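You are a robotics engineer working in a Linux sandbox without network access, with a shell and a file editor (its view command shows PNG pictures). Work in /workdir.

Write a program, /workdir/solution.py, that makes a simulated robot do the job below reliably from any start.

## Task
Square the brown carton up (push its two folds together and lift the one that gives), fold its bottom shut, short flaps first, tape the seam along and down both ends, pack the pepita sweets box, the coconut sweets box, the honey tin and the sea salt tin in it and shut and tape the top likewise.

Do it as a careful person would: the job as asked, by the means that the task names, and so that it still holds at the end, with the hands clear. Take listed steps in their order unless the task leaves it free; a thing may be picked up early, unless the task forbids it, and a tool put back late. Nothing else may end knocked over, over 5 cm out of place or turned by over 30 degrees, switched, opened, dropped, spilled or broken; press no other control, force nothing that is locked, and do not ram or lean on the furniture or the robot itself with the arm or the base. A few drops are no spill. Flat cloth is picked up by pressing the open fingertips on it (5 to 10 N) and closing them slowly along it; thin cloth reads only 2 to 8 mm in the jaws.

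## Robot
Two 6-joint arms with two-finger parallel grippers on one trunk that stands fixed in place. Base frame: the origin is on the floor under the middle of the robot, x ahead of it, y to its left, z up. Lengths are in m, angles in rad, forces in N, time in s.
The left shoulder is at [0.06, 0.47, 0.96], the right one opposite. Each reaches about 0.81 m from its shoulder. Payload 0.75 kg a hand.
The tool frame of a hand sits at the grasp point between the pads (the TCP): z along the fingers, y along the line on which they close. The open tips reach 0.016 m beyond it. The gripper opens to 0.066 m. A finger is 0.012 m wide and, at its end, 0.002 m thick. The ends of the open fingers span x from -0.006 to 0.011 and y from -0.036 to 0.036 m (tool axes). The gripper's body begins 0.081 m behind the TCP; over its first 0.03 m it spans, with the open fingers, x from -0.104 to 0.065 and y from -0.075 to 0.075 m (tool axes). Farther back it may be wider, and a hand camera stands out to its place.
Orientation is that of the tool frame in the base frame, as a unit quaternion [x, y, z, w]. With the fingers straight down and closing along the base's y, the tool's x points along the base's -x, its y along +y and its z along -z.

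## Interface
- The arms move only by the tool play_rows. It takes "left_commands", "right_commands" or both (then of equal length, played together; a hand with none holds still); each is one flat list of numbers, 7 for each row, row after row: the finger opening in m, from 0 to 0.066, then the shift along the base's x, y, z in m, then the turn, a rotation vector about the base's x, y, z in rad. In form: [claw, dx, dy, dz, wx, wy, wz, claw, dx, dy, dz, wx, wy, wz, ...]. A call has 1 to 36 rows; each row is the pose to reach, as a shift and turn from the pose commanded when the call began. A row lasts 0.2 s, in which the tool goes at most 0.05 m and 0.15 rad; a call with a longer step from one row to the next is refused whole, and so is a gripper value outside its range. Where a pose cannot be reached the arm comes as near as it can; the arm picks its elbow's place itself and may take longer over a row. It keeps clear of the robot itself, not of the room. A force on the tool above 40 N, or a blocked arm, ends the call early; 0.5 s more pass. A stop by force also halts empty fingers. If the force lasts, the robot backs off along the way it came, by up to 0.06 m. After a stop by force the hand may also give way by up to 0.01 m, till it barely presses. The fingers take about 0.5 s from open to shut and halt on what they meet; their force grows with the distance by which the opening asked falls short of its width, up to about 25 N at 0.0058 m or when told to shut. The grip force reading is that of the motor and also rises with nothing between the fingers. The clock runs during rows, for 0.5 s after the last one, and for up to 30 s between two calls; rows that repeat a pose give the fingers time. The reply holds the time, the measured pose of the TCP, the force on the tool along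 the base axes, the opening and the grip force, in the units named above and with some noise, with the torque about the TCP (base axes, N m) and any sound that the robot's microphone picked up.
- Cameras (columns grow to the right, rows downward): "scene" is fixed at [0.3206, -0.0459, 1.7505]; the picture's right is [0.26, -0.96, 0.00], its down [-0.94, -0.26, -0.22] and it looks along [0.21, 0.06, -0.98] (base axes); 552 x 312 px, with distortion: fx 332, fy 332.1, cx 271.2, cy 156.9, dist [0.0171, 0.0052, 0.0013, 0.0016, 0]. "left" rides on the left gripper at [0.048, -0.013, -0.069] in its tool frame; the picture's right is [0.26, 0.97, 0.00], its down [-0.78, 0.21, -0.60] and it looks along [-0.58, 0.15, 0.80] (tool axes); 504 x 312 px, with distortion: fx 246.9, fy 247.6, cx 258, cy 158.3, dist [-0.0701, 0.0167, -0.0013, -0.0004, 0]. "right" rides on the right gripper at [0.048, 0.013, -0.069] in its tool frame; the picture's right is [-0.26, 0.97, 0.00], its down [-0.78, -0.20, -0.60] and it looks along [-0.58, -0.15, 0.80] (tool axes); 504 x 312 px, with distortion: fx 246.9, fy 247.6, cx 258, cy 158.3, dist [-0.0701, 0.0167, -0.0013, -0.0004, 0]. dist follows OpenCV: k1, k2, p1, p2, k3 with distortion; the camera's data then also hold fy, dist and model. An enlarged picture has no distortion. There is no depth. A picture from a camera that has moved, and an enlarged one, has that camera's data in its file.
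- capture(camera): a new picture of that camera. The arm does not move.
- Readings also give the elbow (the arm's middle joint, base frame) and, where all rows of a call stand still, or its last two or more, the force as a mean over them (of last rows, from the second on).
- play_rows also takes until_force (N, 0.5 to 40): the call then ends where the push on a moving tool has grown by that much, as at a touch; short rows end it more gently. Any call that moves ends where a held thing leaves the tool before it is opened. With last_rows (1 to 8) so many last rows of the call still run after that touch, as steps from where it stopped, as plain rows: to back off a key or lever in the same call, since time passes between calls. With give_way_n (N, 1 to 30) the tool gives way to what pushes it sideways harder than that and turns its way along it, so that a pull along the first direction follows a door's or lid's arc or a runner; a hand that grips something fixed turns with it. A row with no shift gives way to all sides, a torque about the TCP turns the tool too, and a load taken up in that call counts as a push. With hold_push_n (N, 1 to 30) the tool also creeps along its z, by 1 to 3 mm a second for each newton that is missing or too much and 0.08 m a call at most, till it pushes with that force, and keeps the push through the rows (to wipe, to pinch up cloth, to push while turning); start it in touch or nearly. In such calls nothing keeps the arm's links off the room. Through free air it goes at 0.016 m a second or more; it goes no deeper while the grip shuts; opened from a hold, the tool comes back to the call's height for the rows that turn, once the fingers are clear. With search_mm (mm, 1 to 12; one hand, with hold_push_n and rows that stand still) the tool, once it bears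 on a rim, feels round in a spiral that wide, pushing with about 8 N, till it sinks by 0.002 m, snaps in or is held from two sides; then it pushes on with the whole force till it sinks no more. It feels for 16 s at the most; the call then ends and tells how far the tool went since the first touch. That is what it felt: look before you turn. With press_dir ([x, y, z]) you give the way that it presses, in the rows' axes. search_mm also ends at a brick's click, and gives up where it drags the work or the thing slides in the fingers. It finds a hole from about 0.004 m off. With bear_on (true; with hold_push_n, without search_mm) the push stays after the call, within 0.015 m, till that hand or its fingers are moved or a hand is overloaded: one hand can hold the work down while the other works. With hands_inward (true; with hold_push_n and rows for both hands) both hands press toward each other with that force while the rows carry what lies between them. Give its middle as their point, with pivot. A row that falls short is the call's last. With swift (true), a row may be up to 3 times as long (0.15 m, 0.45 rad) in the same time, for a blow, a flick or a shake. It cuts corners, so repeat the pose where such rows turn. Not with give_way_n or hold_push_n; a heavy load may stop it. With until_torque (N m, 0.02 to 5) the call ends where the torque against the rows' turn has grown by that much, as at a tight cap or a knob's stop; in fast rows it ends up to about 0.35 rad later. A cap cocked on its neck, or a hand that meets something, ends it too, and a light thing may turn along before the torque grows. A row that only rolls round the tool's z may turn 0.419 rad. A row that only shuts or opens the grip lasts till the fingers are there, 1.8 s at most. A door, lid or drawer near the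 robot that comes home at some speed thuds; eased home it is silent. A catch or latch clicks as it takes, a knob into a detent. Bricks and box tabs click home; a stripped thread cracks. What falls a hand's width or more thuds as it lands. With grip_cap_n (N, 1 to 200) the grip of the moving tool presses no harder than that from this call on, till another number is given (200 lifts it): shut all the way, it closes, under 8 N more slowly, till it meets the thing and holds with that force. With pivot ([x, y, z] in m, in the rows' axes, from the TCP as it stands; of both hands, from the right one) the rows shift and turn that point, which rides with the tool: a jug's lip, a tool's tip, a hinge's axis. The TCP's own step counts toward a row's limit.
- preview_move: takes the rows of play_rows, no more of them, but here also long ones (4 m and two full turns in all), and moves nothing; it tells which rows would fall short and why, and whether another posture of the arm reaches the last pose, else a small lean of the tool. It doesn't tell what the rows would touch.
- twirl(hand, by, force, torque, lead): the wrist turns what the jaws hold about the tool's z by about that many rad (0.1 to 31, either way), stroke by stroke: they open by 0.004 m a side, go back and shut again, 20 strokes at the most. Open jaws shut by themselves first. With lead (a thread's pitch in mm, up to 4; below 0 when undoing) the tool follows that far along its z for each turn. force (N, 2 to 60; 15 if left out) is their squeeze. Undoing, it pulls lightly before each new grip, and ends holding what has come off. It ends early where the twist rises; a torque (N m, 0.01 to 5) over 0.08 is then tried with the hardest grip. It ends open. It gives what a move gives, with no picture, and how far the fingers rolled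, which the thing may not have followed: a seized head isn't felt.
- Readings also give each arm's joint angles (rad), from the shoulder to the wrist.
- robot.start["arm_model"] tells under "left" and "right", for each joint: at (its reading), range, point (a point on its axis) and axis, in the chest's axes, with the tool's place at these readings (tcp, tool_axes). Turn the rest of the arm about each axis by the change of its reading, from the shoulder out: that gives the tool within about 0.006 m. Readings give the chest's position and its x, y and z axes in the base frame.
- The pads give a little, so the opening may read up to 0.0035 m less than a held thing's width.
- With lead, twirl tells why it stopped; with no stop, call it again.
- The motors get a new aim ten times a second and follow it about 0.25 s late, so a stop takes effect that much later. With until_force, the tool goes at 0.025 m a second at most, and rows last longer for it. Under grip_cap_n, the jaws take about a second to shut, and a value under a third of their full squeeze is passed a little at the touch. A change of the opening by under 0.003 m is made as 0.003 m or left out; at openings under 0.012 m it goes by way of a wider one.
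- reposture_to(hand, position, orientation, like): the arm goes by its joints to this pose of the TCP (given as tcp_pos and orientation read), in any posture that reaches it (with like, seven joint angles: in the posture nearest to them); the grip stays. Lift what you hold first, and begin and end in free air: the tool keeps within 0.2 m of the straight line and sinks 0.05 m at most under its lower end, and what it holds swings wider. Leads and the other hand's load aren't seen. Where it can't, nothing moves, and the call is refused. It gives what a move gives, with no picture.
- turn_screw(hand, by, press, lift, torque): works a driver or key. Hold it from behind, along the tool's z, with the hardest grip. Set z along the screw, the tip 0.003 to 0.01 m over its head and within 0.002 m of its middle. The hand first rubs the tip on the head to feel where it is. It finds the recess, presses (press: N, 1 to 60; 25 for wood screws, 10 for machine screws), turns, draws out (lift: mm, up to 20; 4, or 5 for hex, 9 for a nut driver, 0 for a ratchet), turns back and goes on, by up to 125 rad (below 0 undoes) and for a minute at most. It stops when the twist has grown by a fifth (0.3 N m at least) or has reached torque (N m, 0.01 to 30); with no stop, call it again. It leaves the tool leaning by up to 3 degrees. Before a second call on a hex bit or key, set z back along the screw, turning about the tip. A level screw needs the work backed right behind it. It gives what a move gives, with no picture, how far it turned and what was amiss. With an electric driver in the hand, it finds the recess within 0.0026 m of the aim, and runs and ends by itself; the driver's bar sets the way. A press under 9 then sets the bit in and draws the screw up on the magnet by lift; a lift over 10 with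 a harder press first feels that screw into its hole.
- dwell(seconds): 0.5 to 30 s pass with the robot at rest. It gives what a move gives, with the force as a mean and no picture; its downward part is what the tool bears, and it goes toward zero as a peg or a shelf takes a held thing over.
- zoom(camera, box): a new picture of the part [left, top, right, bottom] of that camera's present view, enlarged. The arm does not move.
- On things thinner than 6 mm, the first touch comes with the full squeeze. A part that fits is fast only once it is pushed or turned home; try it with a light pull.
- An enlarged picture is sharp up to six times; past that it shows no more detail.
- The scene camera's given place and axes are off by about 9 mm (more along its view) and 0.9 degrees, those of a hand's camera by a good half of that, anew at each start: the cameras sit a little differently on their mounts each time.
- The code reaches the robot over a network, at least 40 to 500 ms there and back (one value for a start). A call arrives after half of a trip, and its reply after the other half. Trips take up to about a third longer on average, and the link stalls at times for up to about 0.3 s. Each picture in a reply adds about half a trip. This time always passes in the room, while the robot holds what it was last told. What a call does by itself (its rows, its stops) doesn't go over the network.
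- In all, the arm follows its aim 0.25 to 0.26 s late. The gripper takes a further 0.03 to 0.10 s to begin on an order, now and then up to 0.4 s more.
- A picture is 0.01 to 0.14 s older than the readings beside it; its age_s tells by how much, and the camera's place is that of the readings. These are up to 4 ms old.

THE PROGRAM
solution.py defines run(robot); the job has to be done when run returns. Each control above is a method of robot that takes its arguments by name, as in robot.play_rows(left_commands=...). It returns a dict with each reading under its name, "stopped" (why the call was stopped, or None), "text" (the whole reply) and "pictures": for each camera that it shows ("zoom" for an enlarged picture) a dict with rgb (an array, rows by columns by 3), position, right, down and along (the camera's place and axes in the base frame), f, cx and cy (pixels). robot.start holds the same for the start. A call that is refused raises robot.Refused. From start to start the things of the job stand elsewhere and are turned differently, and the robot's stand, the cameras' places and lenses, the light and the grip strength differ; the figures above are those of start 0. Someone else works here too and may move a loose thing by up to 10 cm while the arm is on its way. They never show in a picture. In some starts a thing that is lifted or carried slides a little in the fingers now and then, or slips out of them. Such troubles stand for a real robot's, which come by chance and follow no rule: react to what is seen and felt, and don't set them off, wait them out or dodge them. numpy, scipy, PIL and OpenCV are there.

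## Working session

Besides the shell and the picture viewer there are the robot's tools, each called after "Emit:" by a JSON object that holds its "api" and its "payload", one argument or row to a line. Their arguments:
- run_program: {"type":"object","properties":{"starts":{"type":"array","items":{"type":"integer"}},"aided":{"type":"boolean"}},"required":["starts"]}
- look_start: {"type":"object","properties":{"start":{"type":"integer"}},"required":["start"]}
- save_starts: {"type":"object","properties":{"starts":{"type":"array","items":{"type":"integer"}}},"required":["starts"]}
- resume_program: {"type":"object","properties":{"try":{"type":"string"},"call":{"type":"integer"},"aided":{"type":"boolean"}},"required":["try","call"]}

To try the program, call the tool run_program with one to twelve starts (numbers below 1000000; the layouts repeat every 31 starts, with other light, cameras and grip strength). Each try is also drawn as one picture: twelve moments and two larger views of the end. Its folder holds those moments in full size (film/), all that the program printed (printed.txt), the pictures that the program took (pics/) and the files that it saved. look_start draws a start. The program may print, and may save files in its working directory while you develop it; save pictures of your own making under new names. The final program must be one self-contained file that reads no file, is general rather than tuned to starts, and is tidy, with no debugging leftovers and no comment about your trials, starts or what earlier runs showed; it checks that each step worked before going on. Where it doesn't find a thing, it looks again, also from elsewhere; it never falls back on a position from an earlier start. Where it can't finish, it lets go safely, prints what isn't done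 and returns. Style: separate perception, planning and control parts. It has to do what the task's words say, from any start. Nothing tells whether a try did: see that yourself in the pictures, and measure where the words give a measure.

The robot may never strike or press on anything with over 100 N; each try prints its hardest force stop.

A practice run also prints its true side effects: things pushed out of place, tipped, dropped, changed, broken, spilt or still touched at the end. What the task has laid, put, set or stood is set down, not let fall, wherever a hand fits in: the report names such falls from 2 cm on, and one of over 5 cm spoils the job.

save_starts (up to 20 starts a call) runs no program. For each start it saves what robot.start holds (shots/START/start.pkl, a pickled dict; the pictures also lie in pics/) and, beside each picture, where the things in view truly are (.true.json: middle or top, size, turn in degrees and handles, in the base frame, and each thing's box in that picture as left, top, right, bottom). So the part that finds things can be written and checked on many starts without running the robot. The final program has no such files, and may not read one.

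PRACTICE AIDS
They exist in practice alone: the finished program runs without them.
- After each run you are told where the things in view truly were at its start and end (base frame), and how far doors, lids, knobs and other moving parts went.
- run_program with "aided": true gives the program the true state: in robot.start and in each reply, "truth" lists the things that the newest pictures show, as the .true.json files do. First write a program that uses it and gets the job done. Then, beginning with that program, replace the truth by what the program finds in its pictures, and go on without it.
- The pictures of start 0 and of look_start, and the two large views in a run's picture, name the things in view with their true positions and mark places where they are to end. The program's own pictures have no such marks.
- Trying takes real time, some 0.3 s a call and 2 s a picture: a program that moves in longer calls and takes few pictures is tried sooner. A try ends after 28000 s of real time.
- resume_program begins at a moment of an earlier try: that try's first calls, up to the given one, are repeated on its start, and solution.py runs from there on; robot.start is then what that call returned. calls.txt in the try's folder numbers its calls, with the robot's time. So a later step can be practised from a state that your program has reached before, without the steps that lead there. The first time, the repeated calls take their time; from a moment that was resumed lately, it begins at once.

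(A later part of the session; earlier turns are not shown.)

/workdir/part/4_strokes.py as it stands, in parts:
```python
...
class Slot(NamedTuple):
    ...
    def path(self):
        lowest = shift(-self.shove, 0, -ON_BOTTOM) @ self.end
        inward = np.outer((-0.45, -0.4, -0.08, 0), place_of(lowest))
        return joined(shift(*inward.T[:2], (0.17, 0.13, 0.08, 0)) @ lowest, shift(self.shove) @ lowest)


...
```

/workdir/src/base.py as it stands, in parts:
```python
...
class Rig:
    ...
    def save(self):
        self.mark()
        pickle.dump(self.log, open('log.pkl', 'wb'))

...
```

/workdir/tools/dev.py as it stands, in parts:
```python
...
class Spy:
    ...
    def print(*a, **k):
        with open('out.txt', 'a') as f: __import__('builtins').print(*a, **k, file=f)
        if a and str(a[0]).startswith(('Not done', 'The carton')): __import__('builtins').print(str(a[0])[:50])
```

View /workdir/runs/100_start55/film.png

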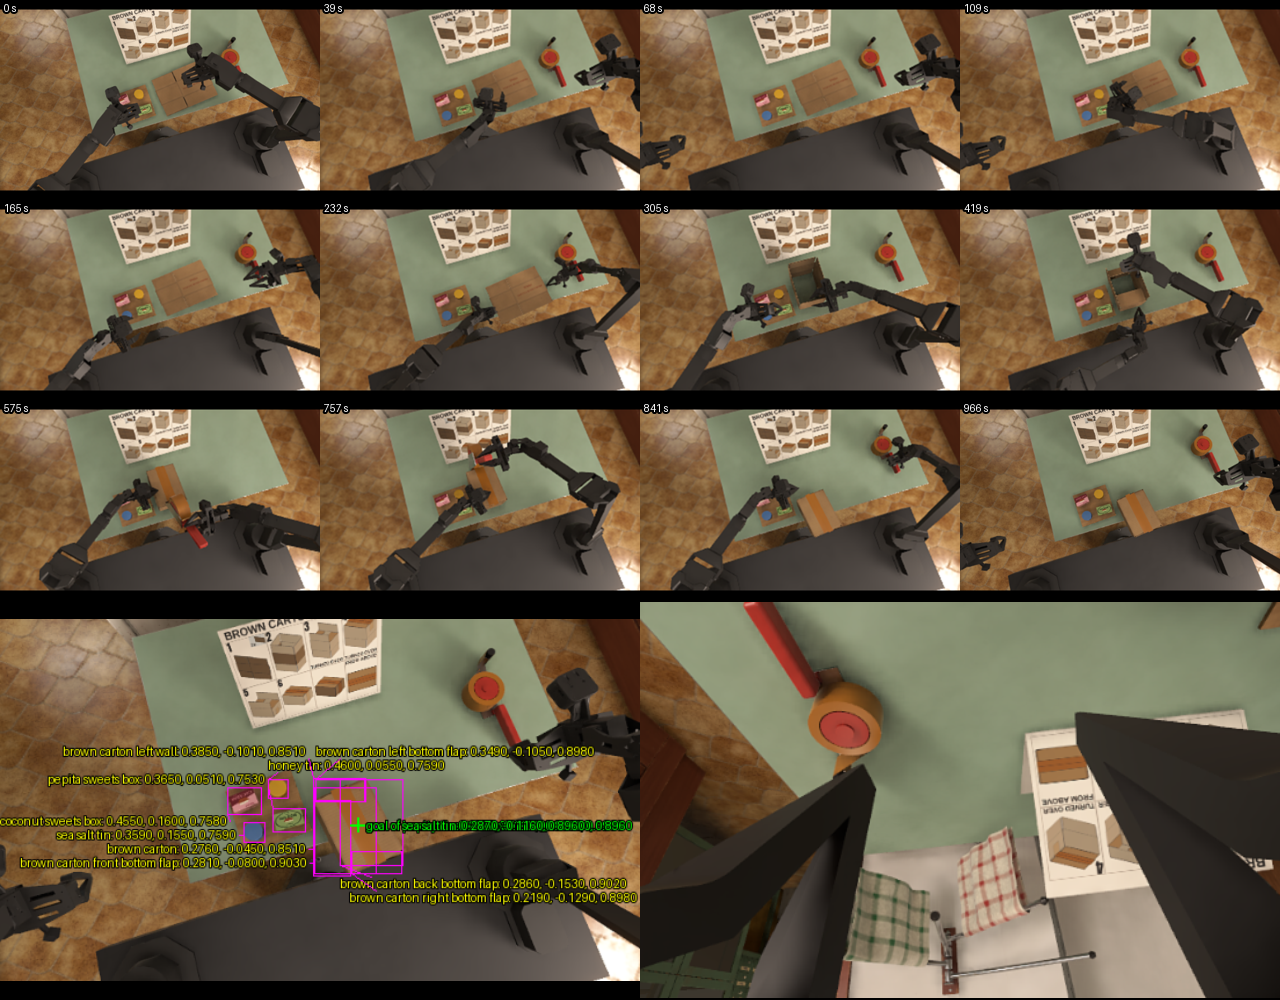

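View /workdir/runs/100_start45/film.png

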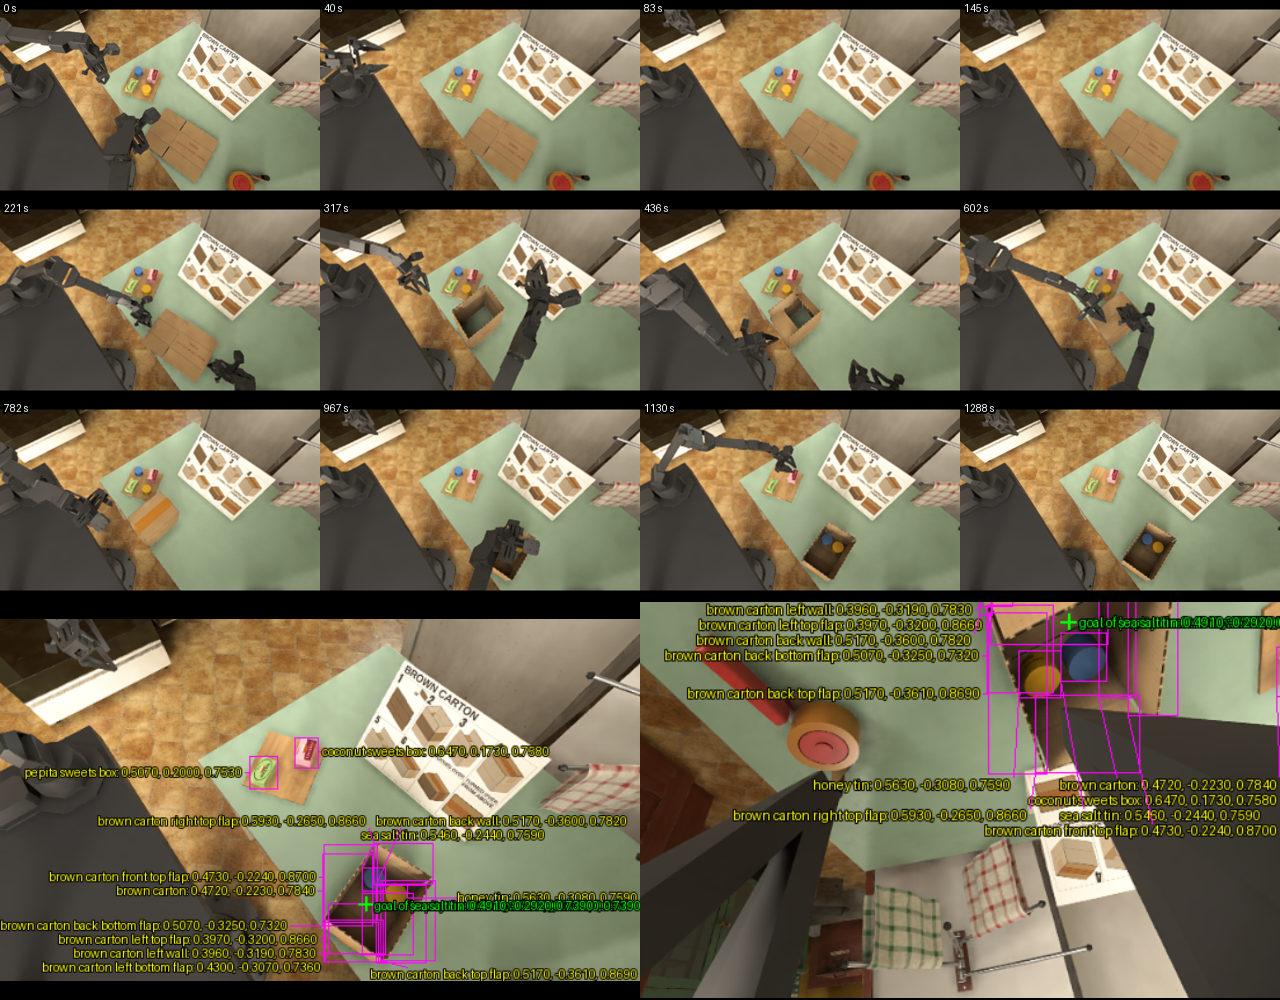

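```bash
cd /workdir && cat part/5_control.py
```

```text
# ======================================================================================================
# Control
# ======================================================================================================

class Slip(Setback):
    """What a hand held has left it."""


class Arm:
    """One arm's readings and what it was last told. Its orders allow for the joints' give and friction."""

    def __init__(self, side, readings):
        self.side = side
        self.nominal = self.kinematics = Kinematics(side)
        self.read(readings)
        self.opening = min(self.width, OPEN)
        self.hold_nothing()
        self.lose_track()

    def hold_nothing(self):
        self.carried, self.load = [], []
        self.contact = (0, 0, 0)      # the point that pushes, in the hand's frame

    def read(self, readings):
        self.q = np.delete(vec(*readings[f'{self.side}_joint angles']), 2)
        self.force = vec(*readings[f'{self.side}_wrist_force'])
        self.torque = vec(*readings[f'{self.side}_ft_torque'])
        self.width = readings[f'{self.side}_grip_width']

    def lose_track(self):
        """Take the measured pose for the commanded one, which is not known at the start or after a stop."""
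        self.goal_q, self.order = self.q, self.tool_pose(self.q)
        self.push, self.strain, self.trim, self.heading = np.zeros(3), np.zeros(6), np.zeros(6), np.zeros(6)
        self.on_track = False

    @property
    def pose(self):
        return self.kinematics.hand(self.q)

    @property
    def goal(self):
        return self.kinematics.hand(self.goal_q)

    def balls(self):
        return self.kinematics.balls(self.q, self.width, self.carried)

    def tool_pose(self, q):
        return self.nominal.hand(q) @ inverse(FINGERTIPS)

    def postures_at(self, poses):
        """The postures that reach the poses with the wrist bent as it is now."""
        both = self.kinematics.postures(poses)
        return both[np.abs(both[:, 0] - self.goal_q).sum(1).argmin()]

    def first_in_reach(self, poses):
        q = self.postures_at(joined(self.goal, poses))[1:]
        return poses[((q > JOINT_LOW + 0.06) & (q < JOINT_HIGH - 0.06) & (np.abs(q - self.goal_q) < 3)).all(1).argmax()]

    def postures_along(self, path):
        q = self.postures_at(path)
        if not ((q[1:] > JOINT_LOW) & (q[1:] < JOINT_HIGH) & (np.abs(np.diff(q, axis=0)) < 1)).all():
            raise Setback(f'the {self.side} hand cannot reach')
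        return q[1:]

    def orders(self, postures, pushes):
        """The tool poses to command so that the arm goes through the postures, pushing with these forces."""
        links = self.kinematics.links(postures)
        weight = sum(self.kinematics.torques(links, link, point, -9.81 * mass * Z)
                     for link, mass, point in [*LINK_MASSES, *self.load])
        strains = self.kinematics.torques(links, 6, self.contact, pushes) * JOINT_GIVE
        told = []
        for q, sag, strain in zip(postures, weight * JOINT_GIVE, strains):
            self.heading = np.clip(self.heading + (q + strain - self.goal_q - self.strain) / 0.003, -1, 1)
            self.trim = self.trim * math.exp(-np.abs(q - self.goal_q).max() / 0.3)
            self.goal_q, self.strain = q, strain
            told.append(q + strain - sag + self.heading * JOINT_DRAG + self.trim)
        self.push = pushes[-1]
        return self.tool_pose(np.array(told))


class Rig:
    """Moves the arms and takes the pictures."""

    def __init__(self, robot):
        self.robot = robot
        self.arms = {side: Arm(side, robot.start) for side in SIDES}
        self.calibration = Calibration()
        self.sounds = ''

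    def adopt(self, calibration):
        self.calibration = calibration
        for side, arm in self.arms.items():
            arm.kinematics = calibration.arm(side)

    def call(self, control, sides, **arguments):
        try:
            reply = getattr(self.robot, control)(**arguments)
        except self.robot.Refused as refusal:
            trouble = f'refused: {refusal}'
        else:
            for arm in self.arms.values():
                arm.read(reply)
            self.sounds += str(reply.get('heard', ''))
            trouble = reply['stopped'] or next((key for key in reply if 'out of reach' in key), None)
            sides = SIDES if reply['stopped'] else sides      # a stop also resets the hand that had no rows
        if trouble:
            for side in sides:
                self.arms[side].lose_track()
            raise (Slip if 'left the tool' in trouble else Setback)(trouble)

    def play(self, orders, **options):
        """Command these tool poses, in rows no longer than the robot takes."""
        paths = filled_in([np.concatenate([[self.arms[side].order], poses]) for side, poses in orders.items()],
                          0.049, 8.4)
        for first in range(1, len(paths[0]), 36):
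            commands = {}
            for side, path in zip(orders, paths):
                arm, poses = self.arms[side], path[first:first + 36]
                rows = np.c_[np.full(len(poses), arm.opening), place_of(poses - arm.order),
                             turn_of(poses @ inverse(arm.order))]
                commands[f'{side}_commands'], arm.order = rows.ravel().tolist(), poses[-1]
            self.call('play_rows', orders, **commands, **options)

    def follow(self, paths, speed=0.1, pushes=None, openings=None, **options):
        """Lead one hand, or both in step, through poses. A push builds up along the way and stays till the next move."""
        ways = [np.concatenate([[self.arms[side].goal], np.reshape(path, (-1, 4, 4))]) for side, path in paths.items()]
        postures = {side: self.arms[side].postures_along(path)
                    for side, path in zip(paths, filled_in(ways, 0.2 * speed, min(7.0, 2 + 50 * speed)))}
        orders = {}
        for side, q in postures.items():
            arm = self.arms[side]
            arm.opening = (openings or {}).get(side, arm.opening)
            orders[side] = arm.orders(q, np.linspace(arm.push, (pushes or {}).get(side, 0 * Z), len(q) + 1)[1:])
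        self.play(orders, **options)

    def move(self, side, path, speed=0.1, push=0 * Z):
        self.follow({side: path}, speed, {side: push})

    def grip(self, side, opening, force=200):
        """Open or close a hand where it stands. The robot takes what gives way in the jaws for lost, so go on then."""
        goal, push = self.arms[side].goal, self.arms[side].push
        for _ in range(3):
            with contextlib.suppress(Slip):
                self.follow({side: [goal] * 3}, pushes={side: push}, openings={side: opening}, grip_cap_n=force)
                return

    def settle(self, *sides, tolerance=0.0012):
        """Trim the orders till the hands stand at their goals or meet firm resistance."""
        for _ in range(3):
            arms = [arm for arm in map(self.arms.get, sides)
                    if length(place_of(arm.goal - arm.pose)) > tolerance and length(arm.force) < 10]
            for arm in arms:
                arm.trim = arm.trim + 0.8 * np.clip(arm.goal_q - arm.q, -0.03, 0.03)
                arm.heading = np.clip(arm.heading + (arm.goal_q - arm.q) / 0.004, -1, 1)
            if arms:
                self.follow({arm.side: arm.goal for arm in arms}, pushes={arm.side: arm.push for arm in arms})

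    def swing(self, side, q):
        """Go to a posture by the joints, which also makes the commanded pose known."""
        arm = self.arms[side]
        arm.order, arm.on_track = arm.orders(q[None], np.zeros((1, 3)))[0], True
        self.call('reposture_to', [side], hand=side, position=place_of(arm.order).tolist(),
                  orientation=Rotation.from_matrix(arm.order[:3, :3]).as_quat().tolist(),
                  like=np.insert(q, 2, 0).tolist())

    def travel(self, side, route):
        """Go along a route of postures: in rows where the wrist is bent, by the joints where it is straight."""
        arm, way = self.arms[side], []
        for start, end in zip(route, route[1:]):
            hands = arm.kinematics.hand(np.linspace(start, end, 11))
            rows = max(length(np.diff(place_of(hands), axis=0)).max() / 0.0045, np.abs(end - start).max() / 0.25,
                       length(turn_of(hands[1:] @ inverse(hands[:-1]))).max() / 0.0135)
            way.extend(np.linspace(start, end, 2 + int(rows * (1.5 if arm.carried else 1)))[1:])
        bends = np.abs(np.r_[route[0][4], np.array(way)[:, 4]])
        straight = np.minimum(bends[1:], bends[:-1]) < STRAIGHT_WRIST - 0.01
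        for by_joints, stretch in itertools.groupby(zip(straight, way), lambda pair: pair[0]):
            q = np.array([posture for _, posture in stretch])
            if by_joints:
                self.swing(side, q[-1])
            else:
                self.play({side: arm.orders(q, np.zeros((len(q), 3)))})
        if not arm.on_track:
            self.swing(side, route[-1])

    def wait(self, seconds):
        self.call('dwell', [], seconds=seconds)

    def view(self, camera, box=None):
        """A new picture, enlarged from the box if one is given."""
        if box is None:
            picture = self.robot.capture(camera=camera)['pictures'][camera]
        else:
            picture = self.robot.zoom(camera=camera, box=[int(round(edge)) for edge in box])['pictures']['zoom']
        view = View(picture, camera, self.arms[camera].q if camera in SIDES else None)
        view.pose = self.calibration.camera_poses([view])[0]
        view.balls = tuple(map(np.concatenate, zip(*(arm.kinematics.balls(arm.q, arm.width)
                                                     for arm in self.arms.values()))))
        return view


class Taper:
    """Leads the tape gun in the right hand over the carton, which the left hand holds down."""

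    def __init__(self, lookout, carton_pose, aside):
        self.lookout, self.rig = lookout, lookout.rig
        self.frame, self.axes = carton_pose @ shift(y=aside), carton_pose[:3, :3]
        self.left, self.right = self.rig.arms.values()
        self.hold, self.drift = inverse(ROLLER) @ ON_HANDLE, np.zeros(3)
        self.twist = self.tilt = 0.0       # of the wrist, and of the gun in the fingers
        self.unbroken, self.parted = True, False

    def move(self, place, push=0 * Z):
        """Bring the roller to a place. The next move makes up for how far from it the roller has ended."""
        goal = roller_at(*place) @ ROLLER
        askew = about_y(sorted(np.arange(-6, 21, 1.5), key=abs))      # for where the arm is at its limits
        hand = self.right.first_in_reach(self.frame @ at(self.drift) @ goal @ askew @ self.hold @ about_z(self.twist))
        holding = vec(-0.4 * push[0], 0, -19 if place[1] < 0 else -16)
        self.rig.follow({'left': self.left.goal, 'right': hand}, 0.05,
                        {'left': self.axes @ holding, 'right': self.axes @ push})
        hand = inverse(self.frame) @ self.right.pose
        miss = place_of(hand @ inverse(self.hold) - goal)
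        if push.any():         # the roller stays on the card as the handle gives in the fingers
            arc = np.cross(hand[:3, 2], place_of(goal - hand))
            self.tilt = -math.degrees((miss @ push) / (arc @ push))
            miss += arc * math.radians(self.tilt)
        self.drift = np.clip(self.drift - 0.7 * miss, -0.018, 0.018) * (push == 0)
        if length(miss) > 0.03:
            raise Setback('the tape gun has caught on something')

    def fly(self, places, joined_on=True):
        """Lead the roller through the air. Tape that is still joined on must not snap meanwhile."""
        self.twist, self.rig.sounds = 0.0, ''
        for place in places:
            self.move(place)
        self.unbroken &= not (joined_on and 'snap' in self.rig.sounds)
        print('FS' * ('snap' in self.rig.sounds), end='')  # dev

    def line_up(self, places, swivel=0.0, lean=4):
        """Fly through the places, and at the last allow for the gun's give as it is seen and for the swivel to come.

        A swivelled gun is left leaning a little, for it swivels on if it is held quite upright. Gives the swivel.
        """
        self.fly(places)
        for _ in range(3):
            give = self.lookout.gun_give() + vec(swivel, 0, 0, 0, 0)
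            print('[sw%.1f %.0f %s]' % (*give[:2], np.round(give[2:] * 1e3).astype(int)), end=' ')  # dev
            before = self.hold
            self.hold = about_y(np.clip(give[0], -2, lean)) @ inverse(given_way(*give) @ ROLLER) @ ON_HANDLE
            self.fly(places[-1:])
            if length(place_of(inverse(self.hold) - inverse(before))) < 0.015:
                break
        return give[0]

    def bearing(self, way):
        """The roller's push along a way, as the wrist's torque tells it, and that push's lever."""
        into_hand = (self.right.pose @ about_z(self.tilt))[:3, :3].T
        torque = (into_hand @ self.right.torque - np.cross(GUN_BALANCE, into_hand @ (-9.81 * GUN_MASS * Z)))[2]
        lever = np.cross(self.right.contact, into_hand @ self.axes @ -way)[2]
        return torque / lever, lever

    def press(self, place, way, force):
        """Roll to a place. The handle gives in the fingers, so the wrist twists on till the roller bears there.

        Gives what was heard.
        """
        self.rig.sounds = ''
        for gain in (4, 7, 10, 10, 10, 0):
            self.move(place, force * way)
            borne, lever = self.bearing(way)
            if borne > force - 0.3:
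                break
            self.twist = np.clip(self.twist - np.clip(gain * lever * (force + 0.4 - borne), -4, 4), -16, 16)
        print('%.1f/%.0f%s' % (borne, self.twist, self.rig.sounds.replace('rip', 'r').replace('snap', 'S').replace(', ', '')), end=' ')  # dev
        if borne < 0.5 * force and 'snap' not in self.rig.sounds:
            raise Setback('the roller does not bear on the carton')
        return self.rig.sounds

    def roll(self, places, way, force):
        """Lay tape through the places. It rips as it unrolls, so a silent stretch is rolled again, harder."""
        heard = self.press(places[0], way, force)
        for start, end in zip(places, places[1:]):
            heard += self.press(end, way, force)
            for harder in (0.4, 0.8)[:1 + self.unbroken]:
                if 'rip' not in heard:
                    self.line_up(np.array([end, start]) - 0.012 * vec(way[0], way[2], 0))
                    heard += self.press(start, way, force + harder) + self.press(end, way, force + harder)
            # On the far wall a snap does no harm: it comes where the roller leaves the other seam's tape.
            self.unbroken &= 'rip' in heard and ('snap' not in heard or way[0] < 0)
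            heard = ''
        print('|', end=' ')  # dev

    def roll_out(self, places, force):
        """Roll on to the top's edge. The more twist the gun has needed, the more it trails and the lower it hangs."""
        self.move(places[0] - 0.0015 * self.twist * X, -force * Z)
        self.frame = raised(self.frame, 0.0012 * self.twist)

    def cut(self, places):
        """Tilt the blade onto the tape till it is heard to part."""
        lowest, *tilted = places
        self.press(lowest, X, 5)
        for place in tilted:
            if 'snap' in self.press(place, X, 5):
                break
        self.parted = True
```

```bash
cd /workdir && cat part/6_lookout.py; awk '$2>470 && $2<850' runs/100_start55/calls.txt | awk '{printf "%s:%s:%s ", $1,$2,substr($4,1,1)} END{print ""}'
```

```text
class Lookout:
    """Takes pictures with the fixed camera and with the free hands, and keeps track of where things are."""

    def __init__(self, rig, planner):
        self.rig, self.planner = rig, planner
        self.overview = View(rig.robot.start['pictures']['scene'], 'scene')
        self.table_z = self.table_front = None
        self.poses, self.shapes = {}, {}

    def go(self, side, q):
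        self.rig.travel(side, self.planner.route(side, q))

    def note(self, name, shape, pose):
        self.poses[name], self.shapes[name] = pose, placed(shape, pose)
        self.planner.put_shape(name, self.shapes[name])

    def forget(self, name):
        self.shapes.pop(name, None)
        self.planner.forget(name)

    def lose(self, name, point):
        """A thing has fallen from over a point, so it is next looked for around there."""
        self.forget(name)
        self.poses[name] = upright(max(point[0], self.table_front + 0.15), point[1], self.poses[name][2, 3], 0)

    def hand_view(self, side, q):
        self.go(side, q)
        self.rig.follow({side: self.rig.arms[side].goal}, openings={side: OPEN})
        return self.rig.view(side)

    def scene_view(self, target, radius):
        pixels = self.overview.pixels(target + radius * np.vstack([np.eye(3), -np.eye(3)]) @ self.overview.pose[:3, :3].T)
        half = self.overview.size / 2 * np.clip((np.ptp(pixels, axis=0) / self.overview.size).max(), 1 / 6, 1)
        middle = np.clip(pixels.mean(0), half, self.overview.size - half)
        return self.rig.view('scene', np.r_[middle - half, middle + half])

    def views_of(self, target, radius, hands, elsewhere=False, steepness=0.5):
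        """Pictures of a place from these hands, which keep out of the fixed camera's way, and from that."""
        views = []
        for side in hands:
            arm = self.rig.arms[side]
            q, eyes = self.planner.viewpoints(side, target, 0.16 + radius, 0.34 + radius)
            if len(q):
                centres, radii = arm.kinematics.balls(q, OPEN)
                aside = (length(np.cross(centres - target, unit(self.overview.eye - target))) - radii).min(1)
                way = np.abs(q - arm.q).max(1)
                cost = (np.abs(way - 1.2 * elsewhere) + 30 * np.maximum(radius - aside, 0)
                        + 20 * np.maximum(steepness - unit(eyes - target)[:, 2], 0))
                views.append(self.hand_view(side, q[cost.argmin()]))
        return views + [self.scene_view(target, radius)]

    def screened(self, views, *looked_for):
        for view in views:
            view.screens = [part for name, shape in self.shapes.items() if name not in looked_for for part in shape]
            view.screens.append(PLATFORM)
        return views

    def survey(self):
        """Calibrate the arms and cameras, then find the table and all that is on it."""
        self.planner.put('table', [(0.18, -1, 0), (1.4, 1, 0.85)])
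        self.planner.put('leaflet', [(0.58, -1, 0), (1.4, 1, 1.04)])
        for side in SIDES:
            self.go(side, RESTING)
        size = self.overview.size
        views = [self.rig.view('scene', np.r_[size * corner, size * corner + size / 2])
                 for corner in itertools.product((0, 0.5), repeat=2)]
        views.append(self.scene_view(vec(0.75, -0.2, 0.85), 0.2))
        for stops in (6, 4, 4):
            for side, target in zip(SIDES, (vec(0.55, 0.05, 0.75), vec(0.55, -0.35, 0.75))):
                tour = self.planner.tour(side, [target, vec(0.68, -0.2, 0.8)], stops)
                views += [self.hand_view(side, q) for q in tour]
                self.go(side, RESTING)
            calibration, marks, doubt = calibrated(views)
            if doubt < 0.002:
                break
        else:
            raise Setback('the pictures do not fit together')
        self.rig.adopt(calibration)
        for view, pose in zip(views, calibration.camera_poses(views)):
            view.balls = moved(pose @ inverse(view.pose), view.balls[0]), view.balls[1]
            view.pose = pose
        self.take_stock(self.screened(views), marks)

    def take_stock(self, views, marks):
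        front, right, left = table_extent(views, NOMINAL_TABLE_Z)
        middle = vec(front + 0.2, (left + right) / 2, NOMINAL_TABLE_Z)
        pose, _ = located(FLAT_CARTON, views, middle + 0.17 * Y, 0.18, range(-45, 46, 6), 0.015, 0.01)
        self.note('carton', FLAT_CARTON, pose)
        self.table_z = middle[2] = pose[2, 3]
        self.table_front, right, left = table_extent(views, self.table_z)
        self.planner.put('table', [(self.table_front, right, 0), (1.4, left, self.table_z)])
        self.planner.put('leaflet', *leaflet_extent(marks, middle))
        pose, _ = located(TAPE_GUN, views, middle + [0, -0.3, GUN_HALF_THICK], 0.25, range(-50, 51, 10), 0.012)
        self.note('tape gun', TAPE_GUN, pose)
        for name, solid in GOODS.items():
            pose, _ = located([(solid, np.eye(4))], views, middle + [0, 0.33, BOARD_HEIGHT], 0.27, yaws_of(name))
            self.note_good(name, pose)
        among = np.mean([place_of(self.poses[name]) for name in GOODS], 0) - BOARD_HEIGHT * Z
        self.note('board', BOARD, located(BOARD, self.screened(views), among, 0.05, range(0, 180, 6))[0])

    def find(self, name, shape, hands, yaws, radius, bar=0.45):
        """Look for an upright thing around its last known place, and again from elsewhere if need be."""
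        last, views = self.poses[name], []
        middle = np.mean([moved(pose, solid.corners).mean(0) for solid, pose in placed(shape, last)], 0)
        for look in range(3):
            views = self.screened(views[:-1] + self.views_of(middle, radius + 0.04 * look, hands, look > 0), name)
            pose, match = located(shape, views, place_of(last), 0.12 + 0.08 * look, yaws)
            print('f%.0f' % (100 * match), end=' ')  # dev
            if match > bar - 0.07 * look:
                self.note(name, shape, pose)
                return pose
        raise Unseen(f'the {name} is not to be seen')

    def bare_table(self):
        """Points all over the table's top, but for where something other than the tape gun is known to stand."""
        points = np.array(list(itertools.product(np.arange(0.15, 0.85, 0.005), np.arange(-1, 0.4, 0.005), [self.table_z])))
        return points[(self.planner.distances(points - 0.02 * Z) < -0.01)
                      & (self.planner.distances(points + 0.01 * Z, ['tape gun', 'table']) > 0)]

    def find_fallen_gun(self, place):
        """Look for the tape gun in each of its rests, from afar and then closely. Gives its frame and its rest."""
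        last, table = place_of(self.poses['tape gun']), self.bare_table()
        for look, point in enumerate((last, place_of(place), last + 0.22 * X)):
            views = self.screened(self.views_of(point, 0.29, ['right'], look > 0, 0.9), 'tape gun')
            match, pose, rest = fallen_gun(views, reddest(views, table) + GUN_HALF_THICK * Z, 0.14, 0.02, table)
            print('fallen', rest, place_of(pose), '%.0f %.2f' % (yaw_of(pose), match))  # dev
            self.note('tape gun', resting_gun(rest), pose)
            views = self.screened(views[:1] + self.views_of(place_of(pose), 0.17, ['right'], look > 0, 0.9), 'tape gun')
            match, pose, rest = fallen_gun(views, place_of(pose), 0.06, 0.01, table)
            print('fallen', rest, place_of(pose), '%.0f %.2f' % (yaw_of(pose), match), DEV['truth'].get('red tape gun'))  # dev
            if match > 0.45 - 0.05 * look:
                self.note('tape gun', resting_gun(rest), pose)
                return pose, rest
        raise Unseen('the tape gun is not to be seen')

    def find_good(self, name, hands):
        """Look for one of the goods, which stands on the board or on the table."""
        for _ in range(2):
            pose = self.find(name, [(GOODS[name], np.eye(4))], hands, yaws_of(name), 0.06)
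            on_board = np.abs(place_of(inverse(self.poses['board']) @ pose)).max() < 0.1
            rise = self.table_z + BOARD_HEIGHT * on_board - pose[2, 3]
            if abs(rise) < 0.002:
                return pose
            self.note_good(name, raised(pose, rise))
        return self.poses[name]

    def note_good(self, name, pose):
        self.note(name, [(GOODS[name], np.eye(4))], pose)

    def find_packed(self, name):
        """Look down into the carton for one of the goods."""
        middle = place_of(self.poses['carton'])
        views = self.screened(self.views_of(middle, 0.13, ['right'], steepness=0.97), name)
        pose, match = located([(GOODS[name], np.eye(4))], views, middle + (0.01 - ON_BOTTOM) * Z, 0.08, yaws_of(name),
                              height_doubt=0.004)
        print('packed %.2f' % match, end=' ')  # dev
        if match < 0.35:
            raise Unseen(f'the {name} is neither on the table nor in the carton')
        self.poses[name] = pose
        self.forget(name)

    def gun_give(self, slides=(0,)):
        """How the tape gun has given in the right hand's fingers."""
        gun = self.rig.arms['right'].pose @ inverse(ON_HANDLE)
        give = gun_give(self.scene_view(place_of(gun @ shift(max(slides) / 2 - 0.03)), 0.125), gun, slides)
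        if give is None:
            raise Unseen('the tape gun is not to be seen in the hand')
        return give

    def gun_slide(self):
        """How far the tape gun has slid along its handle, if that is more than it gives anyway."""
        slide = gun_slide(self.rig.view('right'), self.rig.arms['right'].pose @ inverse(ON_HANDLE))
        with contextlib.suppress(Unseen):
            slide = max(slide, self.gun_give(np.arange(0, 0.11, 0.02))[2])
        print('slide %.0f' % (slide * 1e3), end=' ')  # dev
        return slide * (slide > 0.035)

    def sees_tape(self, carton):
        bare = bare_spots(carton, self.screened(self.views_of(place_of(carton.pose), 0.14, SIDES), 'carton'))
        print('bare', bare, end=' ')  # dev
        return bare < 2

    def confirm(self, name, hands, leeway=0.007):
        """Make sure, from where the hands are, that a thing has not been moved since it was found."""
        corners = np.vstack([moved(pose, solid.corners) for solid, pose in self.shapes[name]])
        views = [self.rig.view(side) for side in hands]
        views.append(self.scene_view(corners.mean(0), 0.03 + np.ptp(corners, axis=0).max() / 2))
        offset, match = displacement(self.shapes[name], self.screened(views, name))
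        if length(offset) > leeway or match < 0.15:
            print('confirm', name, offset * 1e3, match)  # dev
            raise Setback(f'the {name} has been moved')

    def find_carton(self, expected, hands=SIDES, radius=0.12, others=()):
        """Look for the opened carton, which should be as expected or as one of the others, but may stand elsewhere."""
        views = []
        for look in range(3):
            views = views[:-1] + self.views_of(place_of(expected.pose), 0.17 + 0.03 * look, hands, look > 0)
            found = [measured_carton(guess, self.screened(views, 'carton'), radius, self.table_front)
                     for guess in (expected, *others)]
            print('m' + '/'.join('%.0f' % (100 * f[1]) for f in found), end=' ')  # dev
            carton, match = max(found, key=lambda one: one[1] * (1.3 if one is found[0] else 1))
            if match > 0.3 - 0.04 * look:
                self.note('carton', carton.shape, carton.pose)
                return carton
        raise Setback('the carton is not as it should be')


328:471.1:p 329:474.1:p 330:474.9:p 331:475.6:p 332:476.4:p 333:477.4:p 334:478.2:p 335:478.9:p 336:480.1:p 337:482.0:p 338:483.2:p 339:483.3:c 340:483.4:z 341:486.2:p 342:487.0:p 343:487.0:c 344:487.1:z 345:490.1:p 346:490.8:p 347:491.7:p 348:492.5:p 349:493.3:p 350:493.4:c 351:493.4:z 352:495.0:p 353:495.8:p 354:497.2:p 355:500.6:p 356:506.1:p 357:513.4:p 358:513.5:c 359:513.7:z 360:517.6:p 361:517.8:z 362:518.6:p 363:520.0:p 364:521.8:p 365:523.4:p 366:524.2:p 367:524.2:z 368:525.3:p 369:526.2:p 370:527.0:p 371:527.8:p 372:528.6:p 373:529.4:p 374:530.1:p 375:531.3:p 376:532.2:p 377:533.1:p 378:534.3:p 379:535.6:p 380:537.1:p 381:537.2:z 382:538.0:p 383:539.0:p 384:540.0:p 385:540.8:p 386:541.5:p 387:542.3:p 388:543.1:p 389:544.3:p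 390:545.1:p 391:546.5:p 392:547.4:p 393:548.8:p 394:551.0:p 395:551.8:p 396:551.8:z 397:552.7:p 398:553.5:p 399:554.2:p 400:555.0:p 401:556.4:p 402:557.3:p 403:558.1:p 404:558.8:p 405:560.2:p 406:561.0:p 407:561.9:p 408:564.5:p 409:565.4:p 410:566.2:p 411:567.6:p 412:568.5:p 413:569.8:p 414:570.6:p 415:572.0:p 416:573.0:p 417:573.8:p 418:574.9:p 419:576.1:p 420:577.9:p 421:579.7:p 422:580.4:p 423:580.6:z 424:581.5:p 425:582.2:p 426:583.1:p 427:583.9:p 428:584.7:p 429:585.5:p 430:586.2:p 431:587.0:p 432:587.9:p 433:588.9:p 434:589.7:p 435:590.4:p 436:591.2:p 437:593.0:p 438:593.8:p 439:594.6:p 440:596.1:p 441:599.1:p 442:600.3:p 443:600.4:c 444:600.6:z 445:608.5:p 446:609.9:p 447:610.0:c 448:610.2:z 449:611.7:p 450:617.3:p 451:620.8:p 452:622.2:p 453:623.4:p 454:624.2:p 455:628.4:p 456:629.6:p 457:632.2:p 458:634.4:p 459:635.6:p 460:635.6:c 461:637.7:p 462:638.6:p 463:638.7:c 464:638.8:z 465:643.4:p 466:644.2:p 467:645.0:p 468:645.7:p 469:647.7:p 470:648.7:p 471:649.7:p 472:650.7:p 473:651.6:p 474:654.8:p 475:656.0:p 476:657.0:p 477:658.4:p 478:659.4:p 479:660.5:p 480:661.7:p 481:662.7:p 482:664.1:p 483:667.3:p 484:668.1:p 485:668.9:p 486:669.6:p 487:670.6:p 488:671.4:p 489:672.4:p 490:673.7:p 491:675.5:p 492:676.7:p 493:676.7:c 494:676.8:z 495:680.7:p 496:681.5:p 497:681.6:c 498:681.7:z 499:685.6:p 500:686.4:p 501:687.2:p 502:688.0:p 503:688.7:p 504:688.8:c 505:688.9:z 506:690.5:p 507:691.3:p 508:692.6:p 509:695.8:p 510:701.4:p 511:708.6:p 512:708.6:c 513:708.9:z 514:712.8:p 515:712.8:z 516:713.7:p 517:713.8:z 518:714.7:p 519:716.1:p 520:718.1:p 521:719.7:p 522:720.4:p 523:720.5:z 524:721.4:p 525:722.2:p 526:722.9:p 527:723.7:p 528:724.5:p 529:725.3:p 530:726.1:p 531:727.3:p 532:728.0:p 533:729.4:p 534:730.6:p 535:730.7:z 536:731.5:p 537:732.5:p 538:733.3:p 539:734.1:p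 540:734.9:p 541:735.7:p 542:736.5:p 543:737.7:p 544:738.5:p 545:739.2:p 546:740.0:p 547:740.8:p 548:741.6:p 549:743.0:p 550:744.2:p 551:744.2:z 552:745.1:p 553:746.3:p 554:747.1:p 555:747.9:p 556:748.6:p 557:749.5:p 558:750.3:p 559:751.5:p 560:752.2:p 561:753.0:p 562:753.8:p 563:754.6:p 564:755.4:p 565:756.8:p 566:757.6:p 567:758.4:p 568:759.2:p 569:760.0:p 570:760.7:p 571:762.3:p 572:763.7:p 573:763.8:z 574:764.6:p 575:765.6:p 576:766.4:p 577:767.2:p 578:768.1:p 579:768.9:p 580:769.7:p 581:770.9:p 582:771.6:p 583:772.4:p 584:773.2:p 585:774.0:p 586:774.8:p 587:776.1:p 588:777.3:p 589:778.7:p 590:780.9:p 591:781.9:p 592:781.9:z 593:783.2:p 594:783.2:z 595:784.3:p 596:785.1:p 597:785.9:p 598:786.6:p 599:787.4:p 600:788.2:p 601:789.0:p 602:790.2:p 603:791.0:p 604:791.8:p 605:792.5:p 606:793.9:p 607:794.7:p 608:795.5:p 609:796.2:p 610:797.0:p 611:797.8:p 612:799.2:p 613:800.6:p 614:800.6:z 615:801.7:p 616:801.8:z 617:802.6:p 618:803.6:p 619:804.5:p 620:805.3:p 621:806.1:p 622:806.9:p 623:807.7:p 624:809.0:p 625:810.0:p 626:810.8:p 627:811.6:p 628:812.4:p 629:813.1:p 630:814.0:p 631:816.6:p 632:817.4:p 633:818.7:p 634:819.9:p 635:820.0:c 636:820.2:z 637:828.1:p 638:829.5:p 639:829.6:c 640:829.8:z 641:831.3:p 642:837.1:p 643:840.8:p 644:842.1:p 645:843.3:p 646:844.1:p 647:848.3:p 648:849.5:p 
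```

```bash
cd /workdir && ls runs/100_start55/pics | grep png | sort -n | awk -F_ '{printf "%s ", $0}' | tr ' ' '\n' | sed -n '100,330p' | tr '\n' ' ' | sed 's/.png//g'; echo; sed -n '/^def tape_legs/,/^$/p;/^def roller_at/,/^$/p;/^def taping/,/^$/p' part/4_strokes.py; grep -n "^STROKES" -A22 part/4_strokes.py | head -40
```

```text
545_zoom 551_right 552_zoom 559_right 560_zoom 562_zoom 564_zoom 571_zoom 583_zoom 599_zoom 622_zoom 641_zoom 643_zoom 664_zoom 666_zoom 685_right 686_zoom 689_right 690_zoom 703_left 706_right 707_zoom 710_left 713_right 714_zoom 717_left 720_right 721_zoom 729_left 732_right 733_zoom 736_left 739_right 740_zoom 743_left 746_right 747_zoom 754_left 757_right 758_zoom 762_left 765_right 766_zoom 769_left 772_right 773_zoom 
def roller_at(x, z, pitch):
    """The tape gun's pose in the carton's frame, its roller at x along the seam and z over the shut face."""
    y = np.interp(x, (-0.11, -0.09), (0.004, 0))      # on the near wall the roller is forced to the right
    return shift(x, y, z + HALF_HIGH + 0.003) @ about_y(pitch) @ about_x(90) @ inverse(ROLLER)

def tape_legs(flatter=0):
    """The legs of the tape gun's stroke, with the roller's places as for roller_at.

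def taping(flatter=0, swivel=0):
    """The right hand's path through the whole stroke, as it makes up for the tape gun's swivel in the fingers."""
    return roller_at(*np.transpose(sum(tape_legs(flatter).values(), []))) @ inverse(given_way(swivel, 0)) @ ON_HANDLE

285:STROKES = {
286-    **SEALING,
287-    'bear the carton': Stroke('left', 0, [pivoting(yaw, pitch) for pitch in (14, 22, 30) for yaw in (-90, -75, -60)]),
288-    'turn the carton': Stroke('right', OPEN, [driving(pitch) for pitch in (12, 20, 28)]),
289-}
290-
291-
292-class Slot(NamedTuple):
293-    """How the right hand holds one of the goods, in that thing's frame, and where in the carton it lets go."""
294-
295-    hold: np.ndarray
296-    end: np.ndarray
297-    shove: float = 0.0     # so far it comes along the floor at the last, which closes up what is there
298-
299-    @property
300-    def path(self):
301-        lowest = shift(-self.shove, 0, -ON_BOTTOM) @ self.end
302-        inward = np.outer((-0.45, -0.4, -0.08, 0), place_of(lowest))
303-        return joined(shift(*inward.T[:2], (0.17, 0.13, 0.08, 0)) @ lowest, shift(self.shove) @ lowest)
304-
305-
306-# The hand is wider than the carton. So it holds the goods by their tops, and leans over the middle to clear the flaps.
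307-# The low box goes to the near end, where the flap is bent far in.
```

```bash
cd /workdir && sed -n '/^def tape_legs/,/^def taping/p' part/4_strokes.py; cat > /tmp/mont.py <<'EOF'
import sys,glob,os
from PIL import Image, ImageDraw
run,lo,hi,kind=sys.argv[1],int(sys.argv[2]),int(sys.argv[3]),sys.argv[4]
fs=sorted((int(os.path.basename(f).split('_')[0]),f) for f in glob.glob(f'/workdir/runs/{run}/pics/*{kind}*.png'))
fs=[f for f in fs if lo<=f[0]<=hi]; W,H=440,250; cols=4
o=Image.new('RGB',(W*cols,H*((len(fs)+cols-1)//cols)))
for i,(n,f) in enumerate(fs):
    m=Image.open(f).convert('RGB').resize((W,H)); ImageDraw.Draw(m).text((3,3),os.path.basename(f),fill=(255,255,0)); o.paste(m,(W*(i%cols),H*(i//cols)))
o.save('/tmp/mont.png'); print(len(fs))
EOF
python3 /tmp/mont.py 100_start55 395 690 zoom
```

```text
def tape_legs(flatter=0):
    """The legs of the tape gun's stroke, with the roller's places as for roller_at.

    A gun that is held flatter bears harder on the near wall, but asks more of the arm's reach.
    """
    upper, middle, lower = 34 - flatter * vec(1, 0.7, 0.3)
    return {'beside': [(0.06, 0.035, 72)],
            'to the far wall': [(0.13, 0.03, 56), (0.131, -0.02, 68), (0.126, -0.054, 80), (0.121, -0.054, 80)],
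            'up': [(0.113, -0.054, 81), (0.113, -0.034, 76), (0.113, -0.013, 68)],
            'to the top': [(0.122, -0.009, 67), (0.12, 0.009, 64), (0.109, 0.023, 58), (0.08, 0.026, 44),
                           (0.08, 0.02, 44)],
            'over': [(x, 0.012, 44) for x in (0.08, 0.048, 0.015)],
            'along': [(x, 0.012, 42) for x in (0.015, -0.02, -0.052, -0.084)],
            'to the edge': [(-0.095, 0.012, 42)],
            'to the near wall': [(-0.11, 0.013, 41), (-0.128, 0.01, lower), (-0.129, -0.019, upper),
                                 (-0.122, -0.019, upper)],
            'down': [(-0.113, -0.019, upper), (-0.113, -0.026, middle), (-0.113, -0.047, lower)],
            'cut': [(-0.113, -0.056, 35), (-0.114, -0.056, 50), (-0.118, -0.056, 61)],
            'off': [(-0.142, -0.054, 58), (-0.142, 0.06, 55)]}


def taping(flatter=0, swivel=0):
25
```

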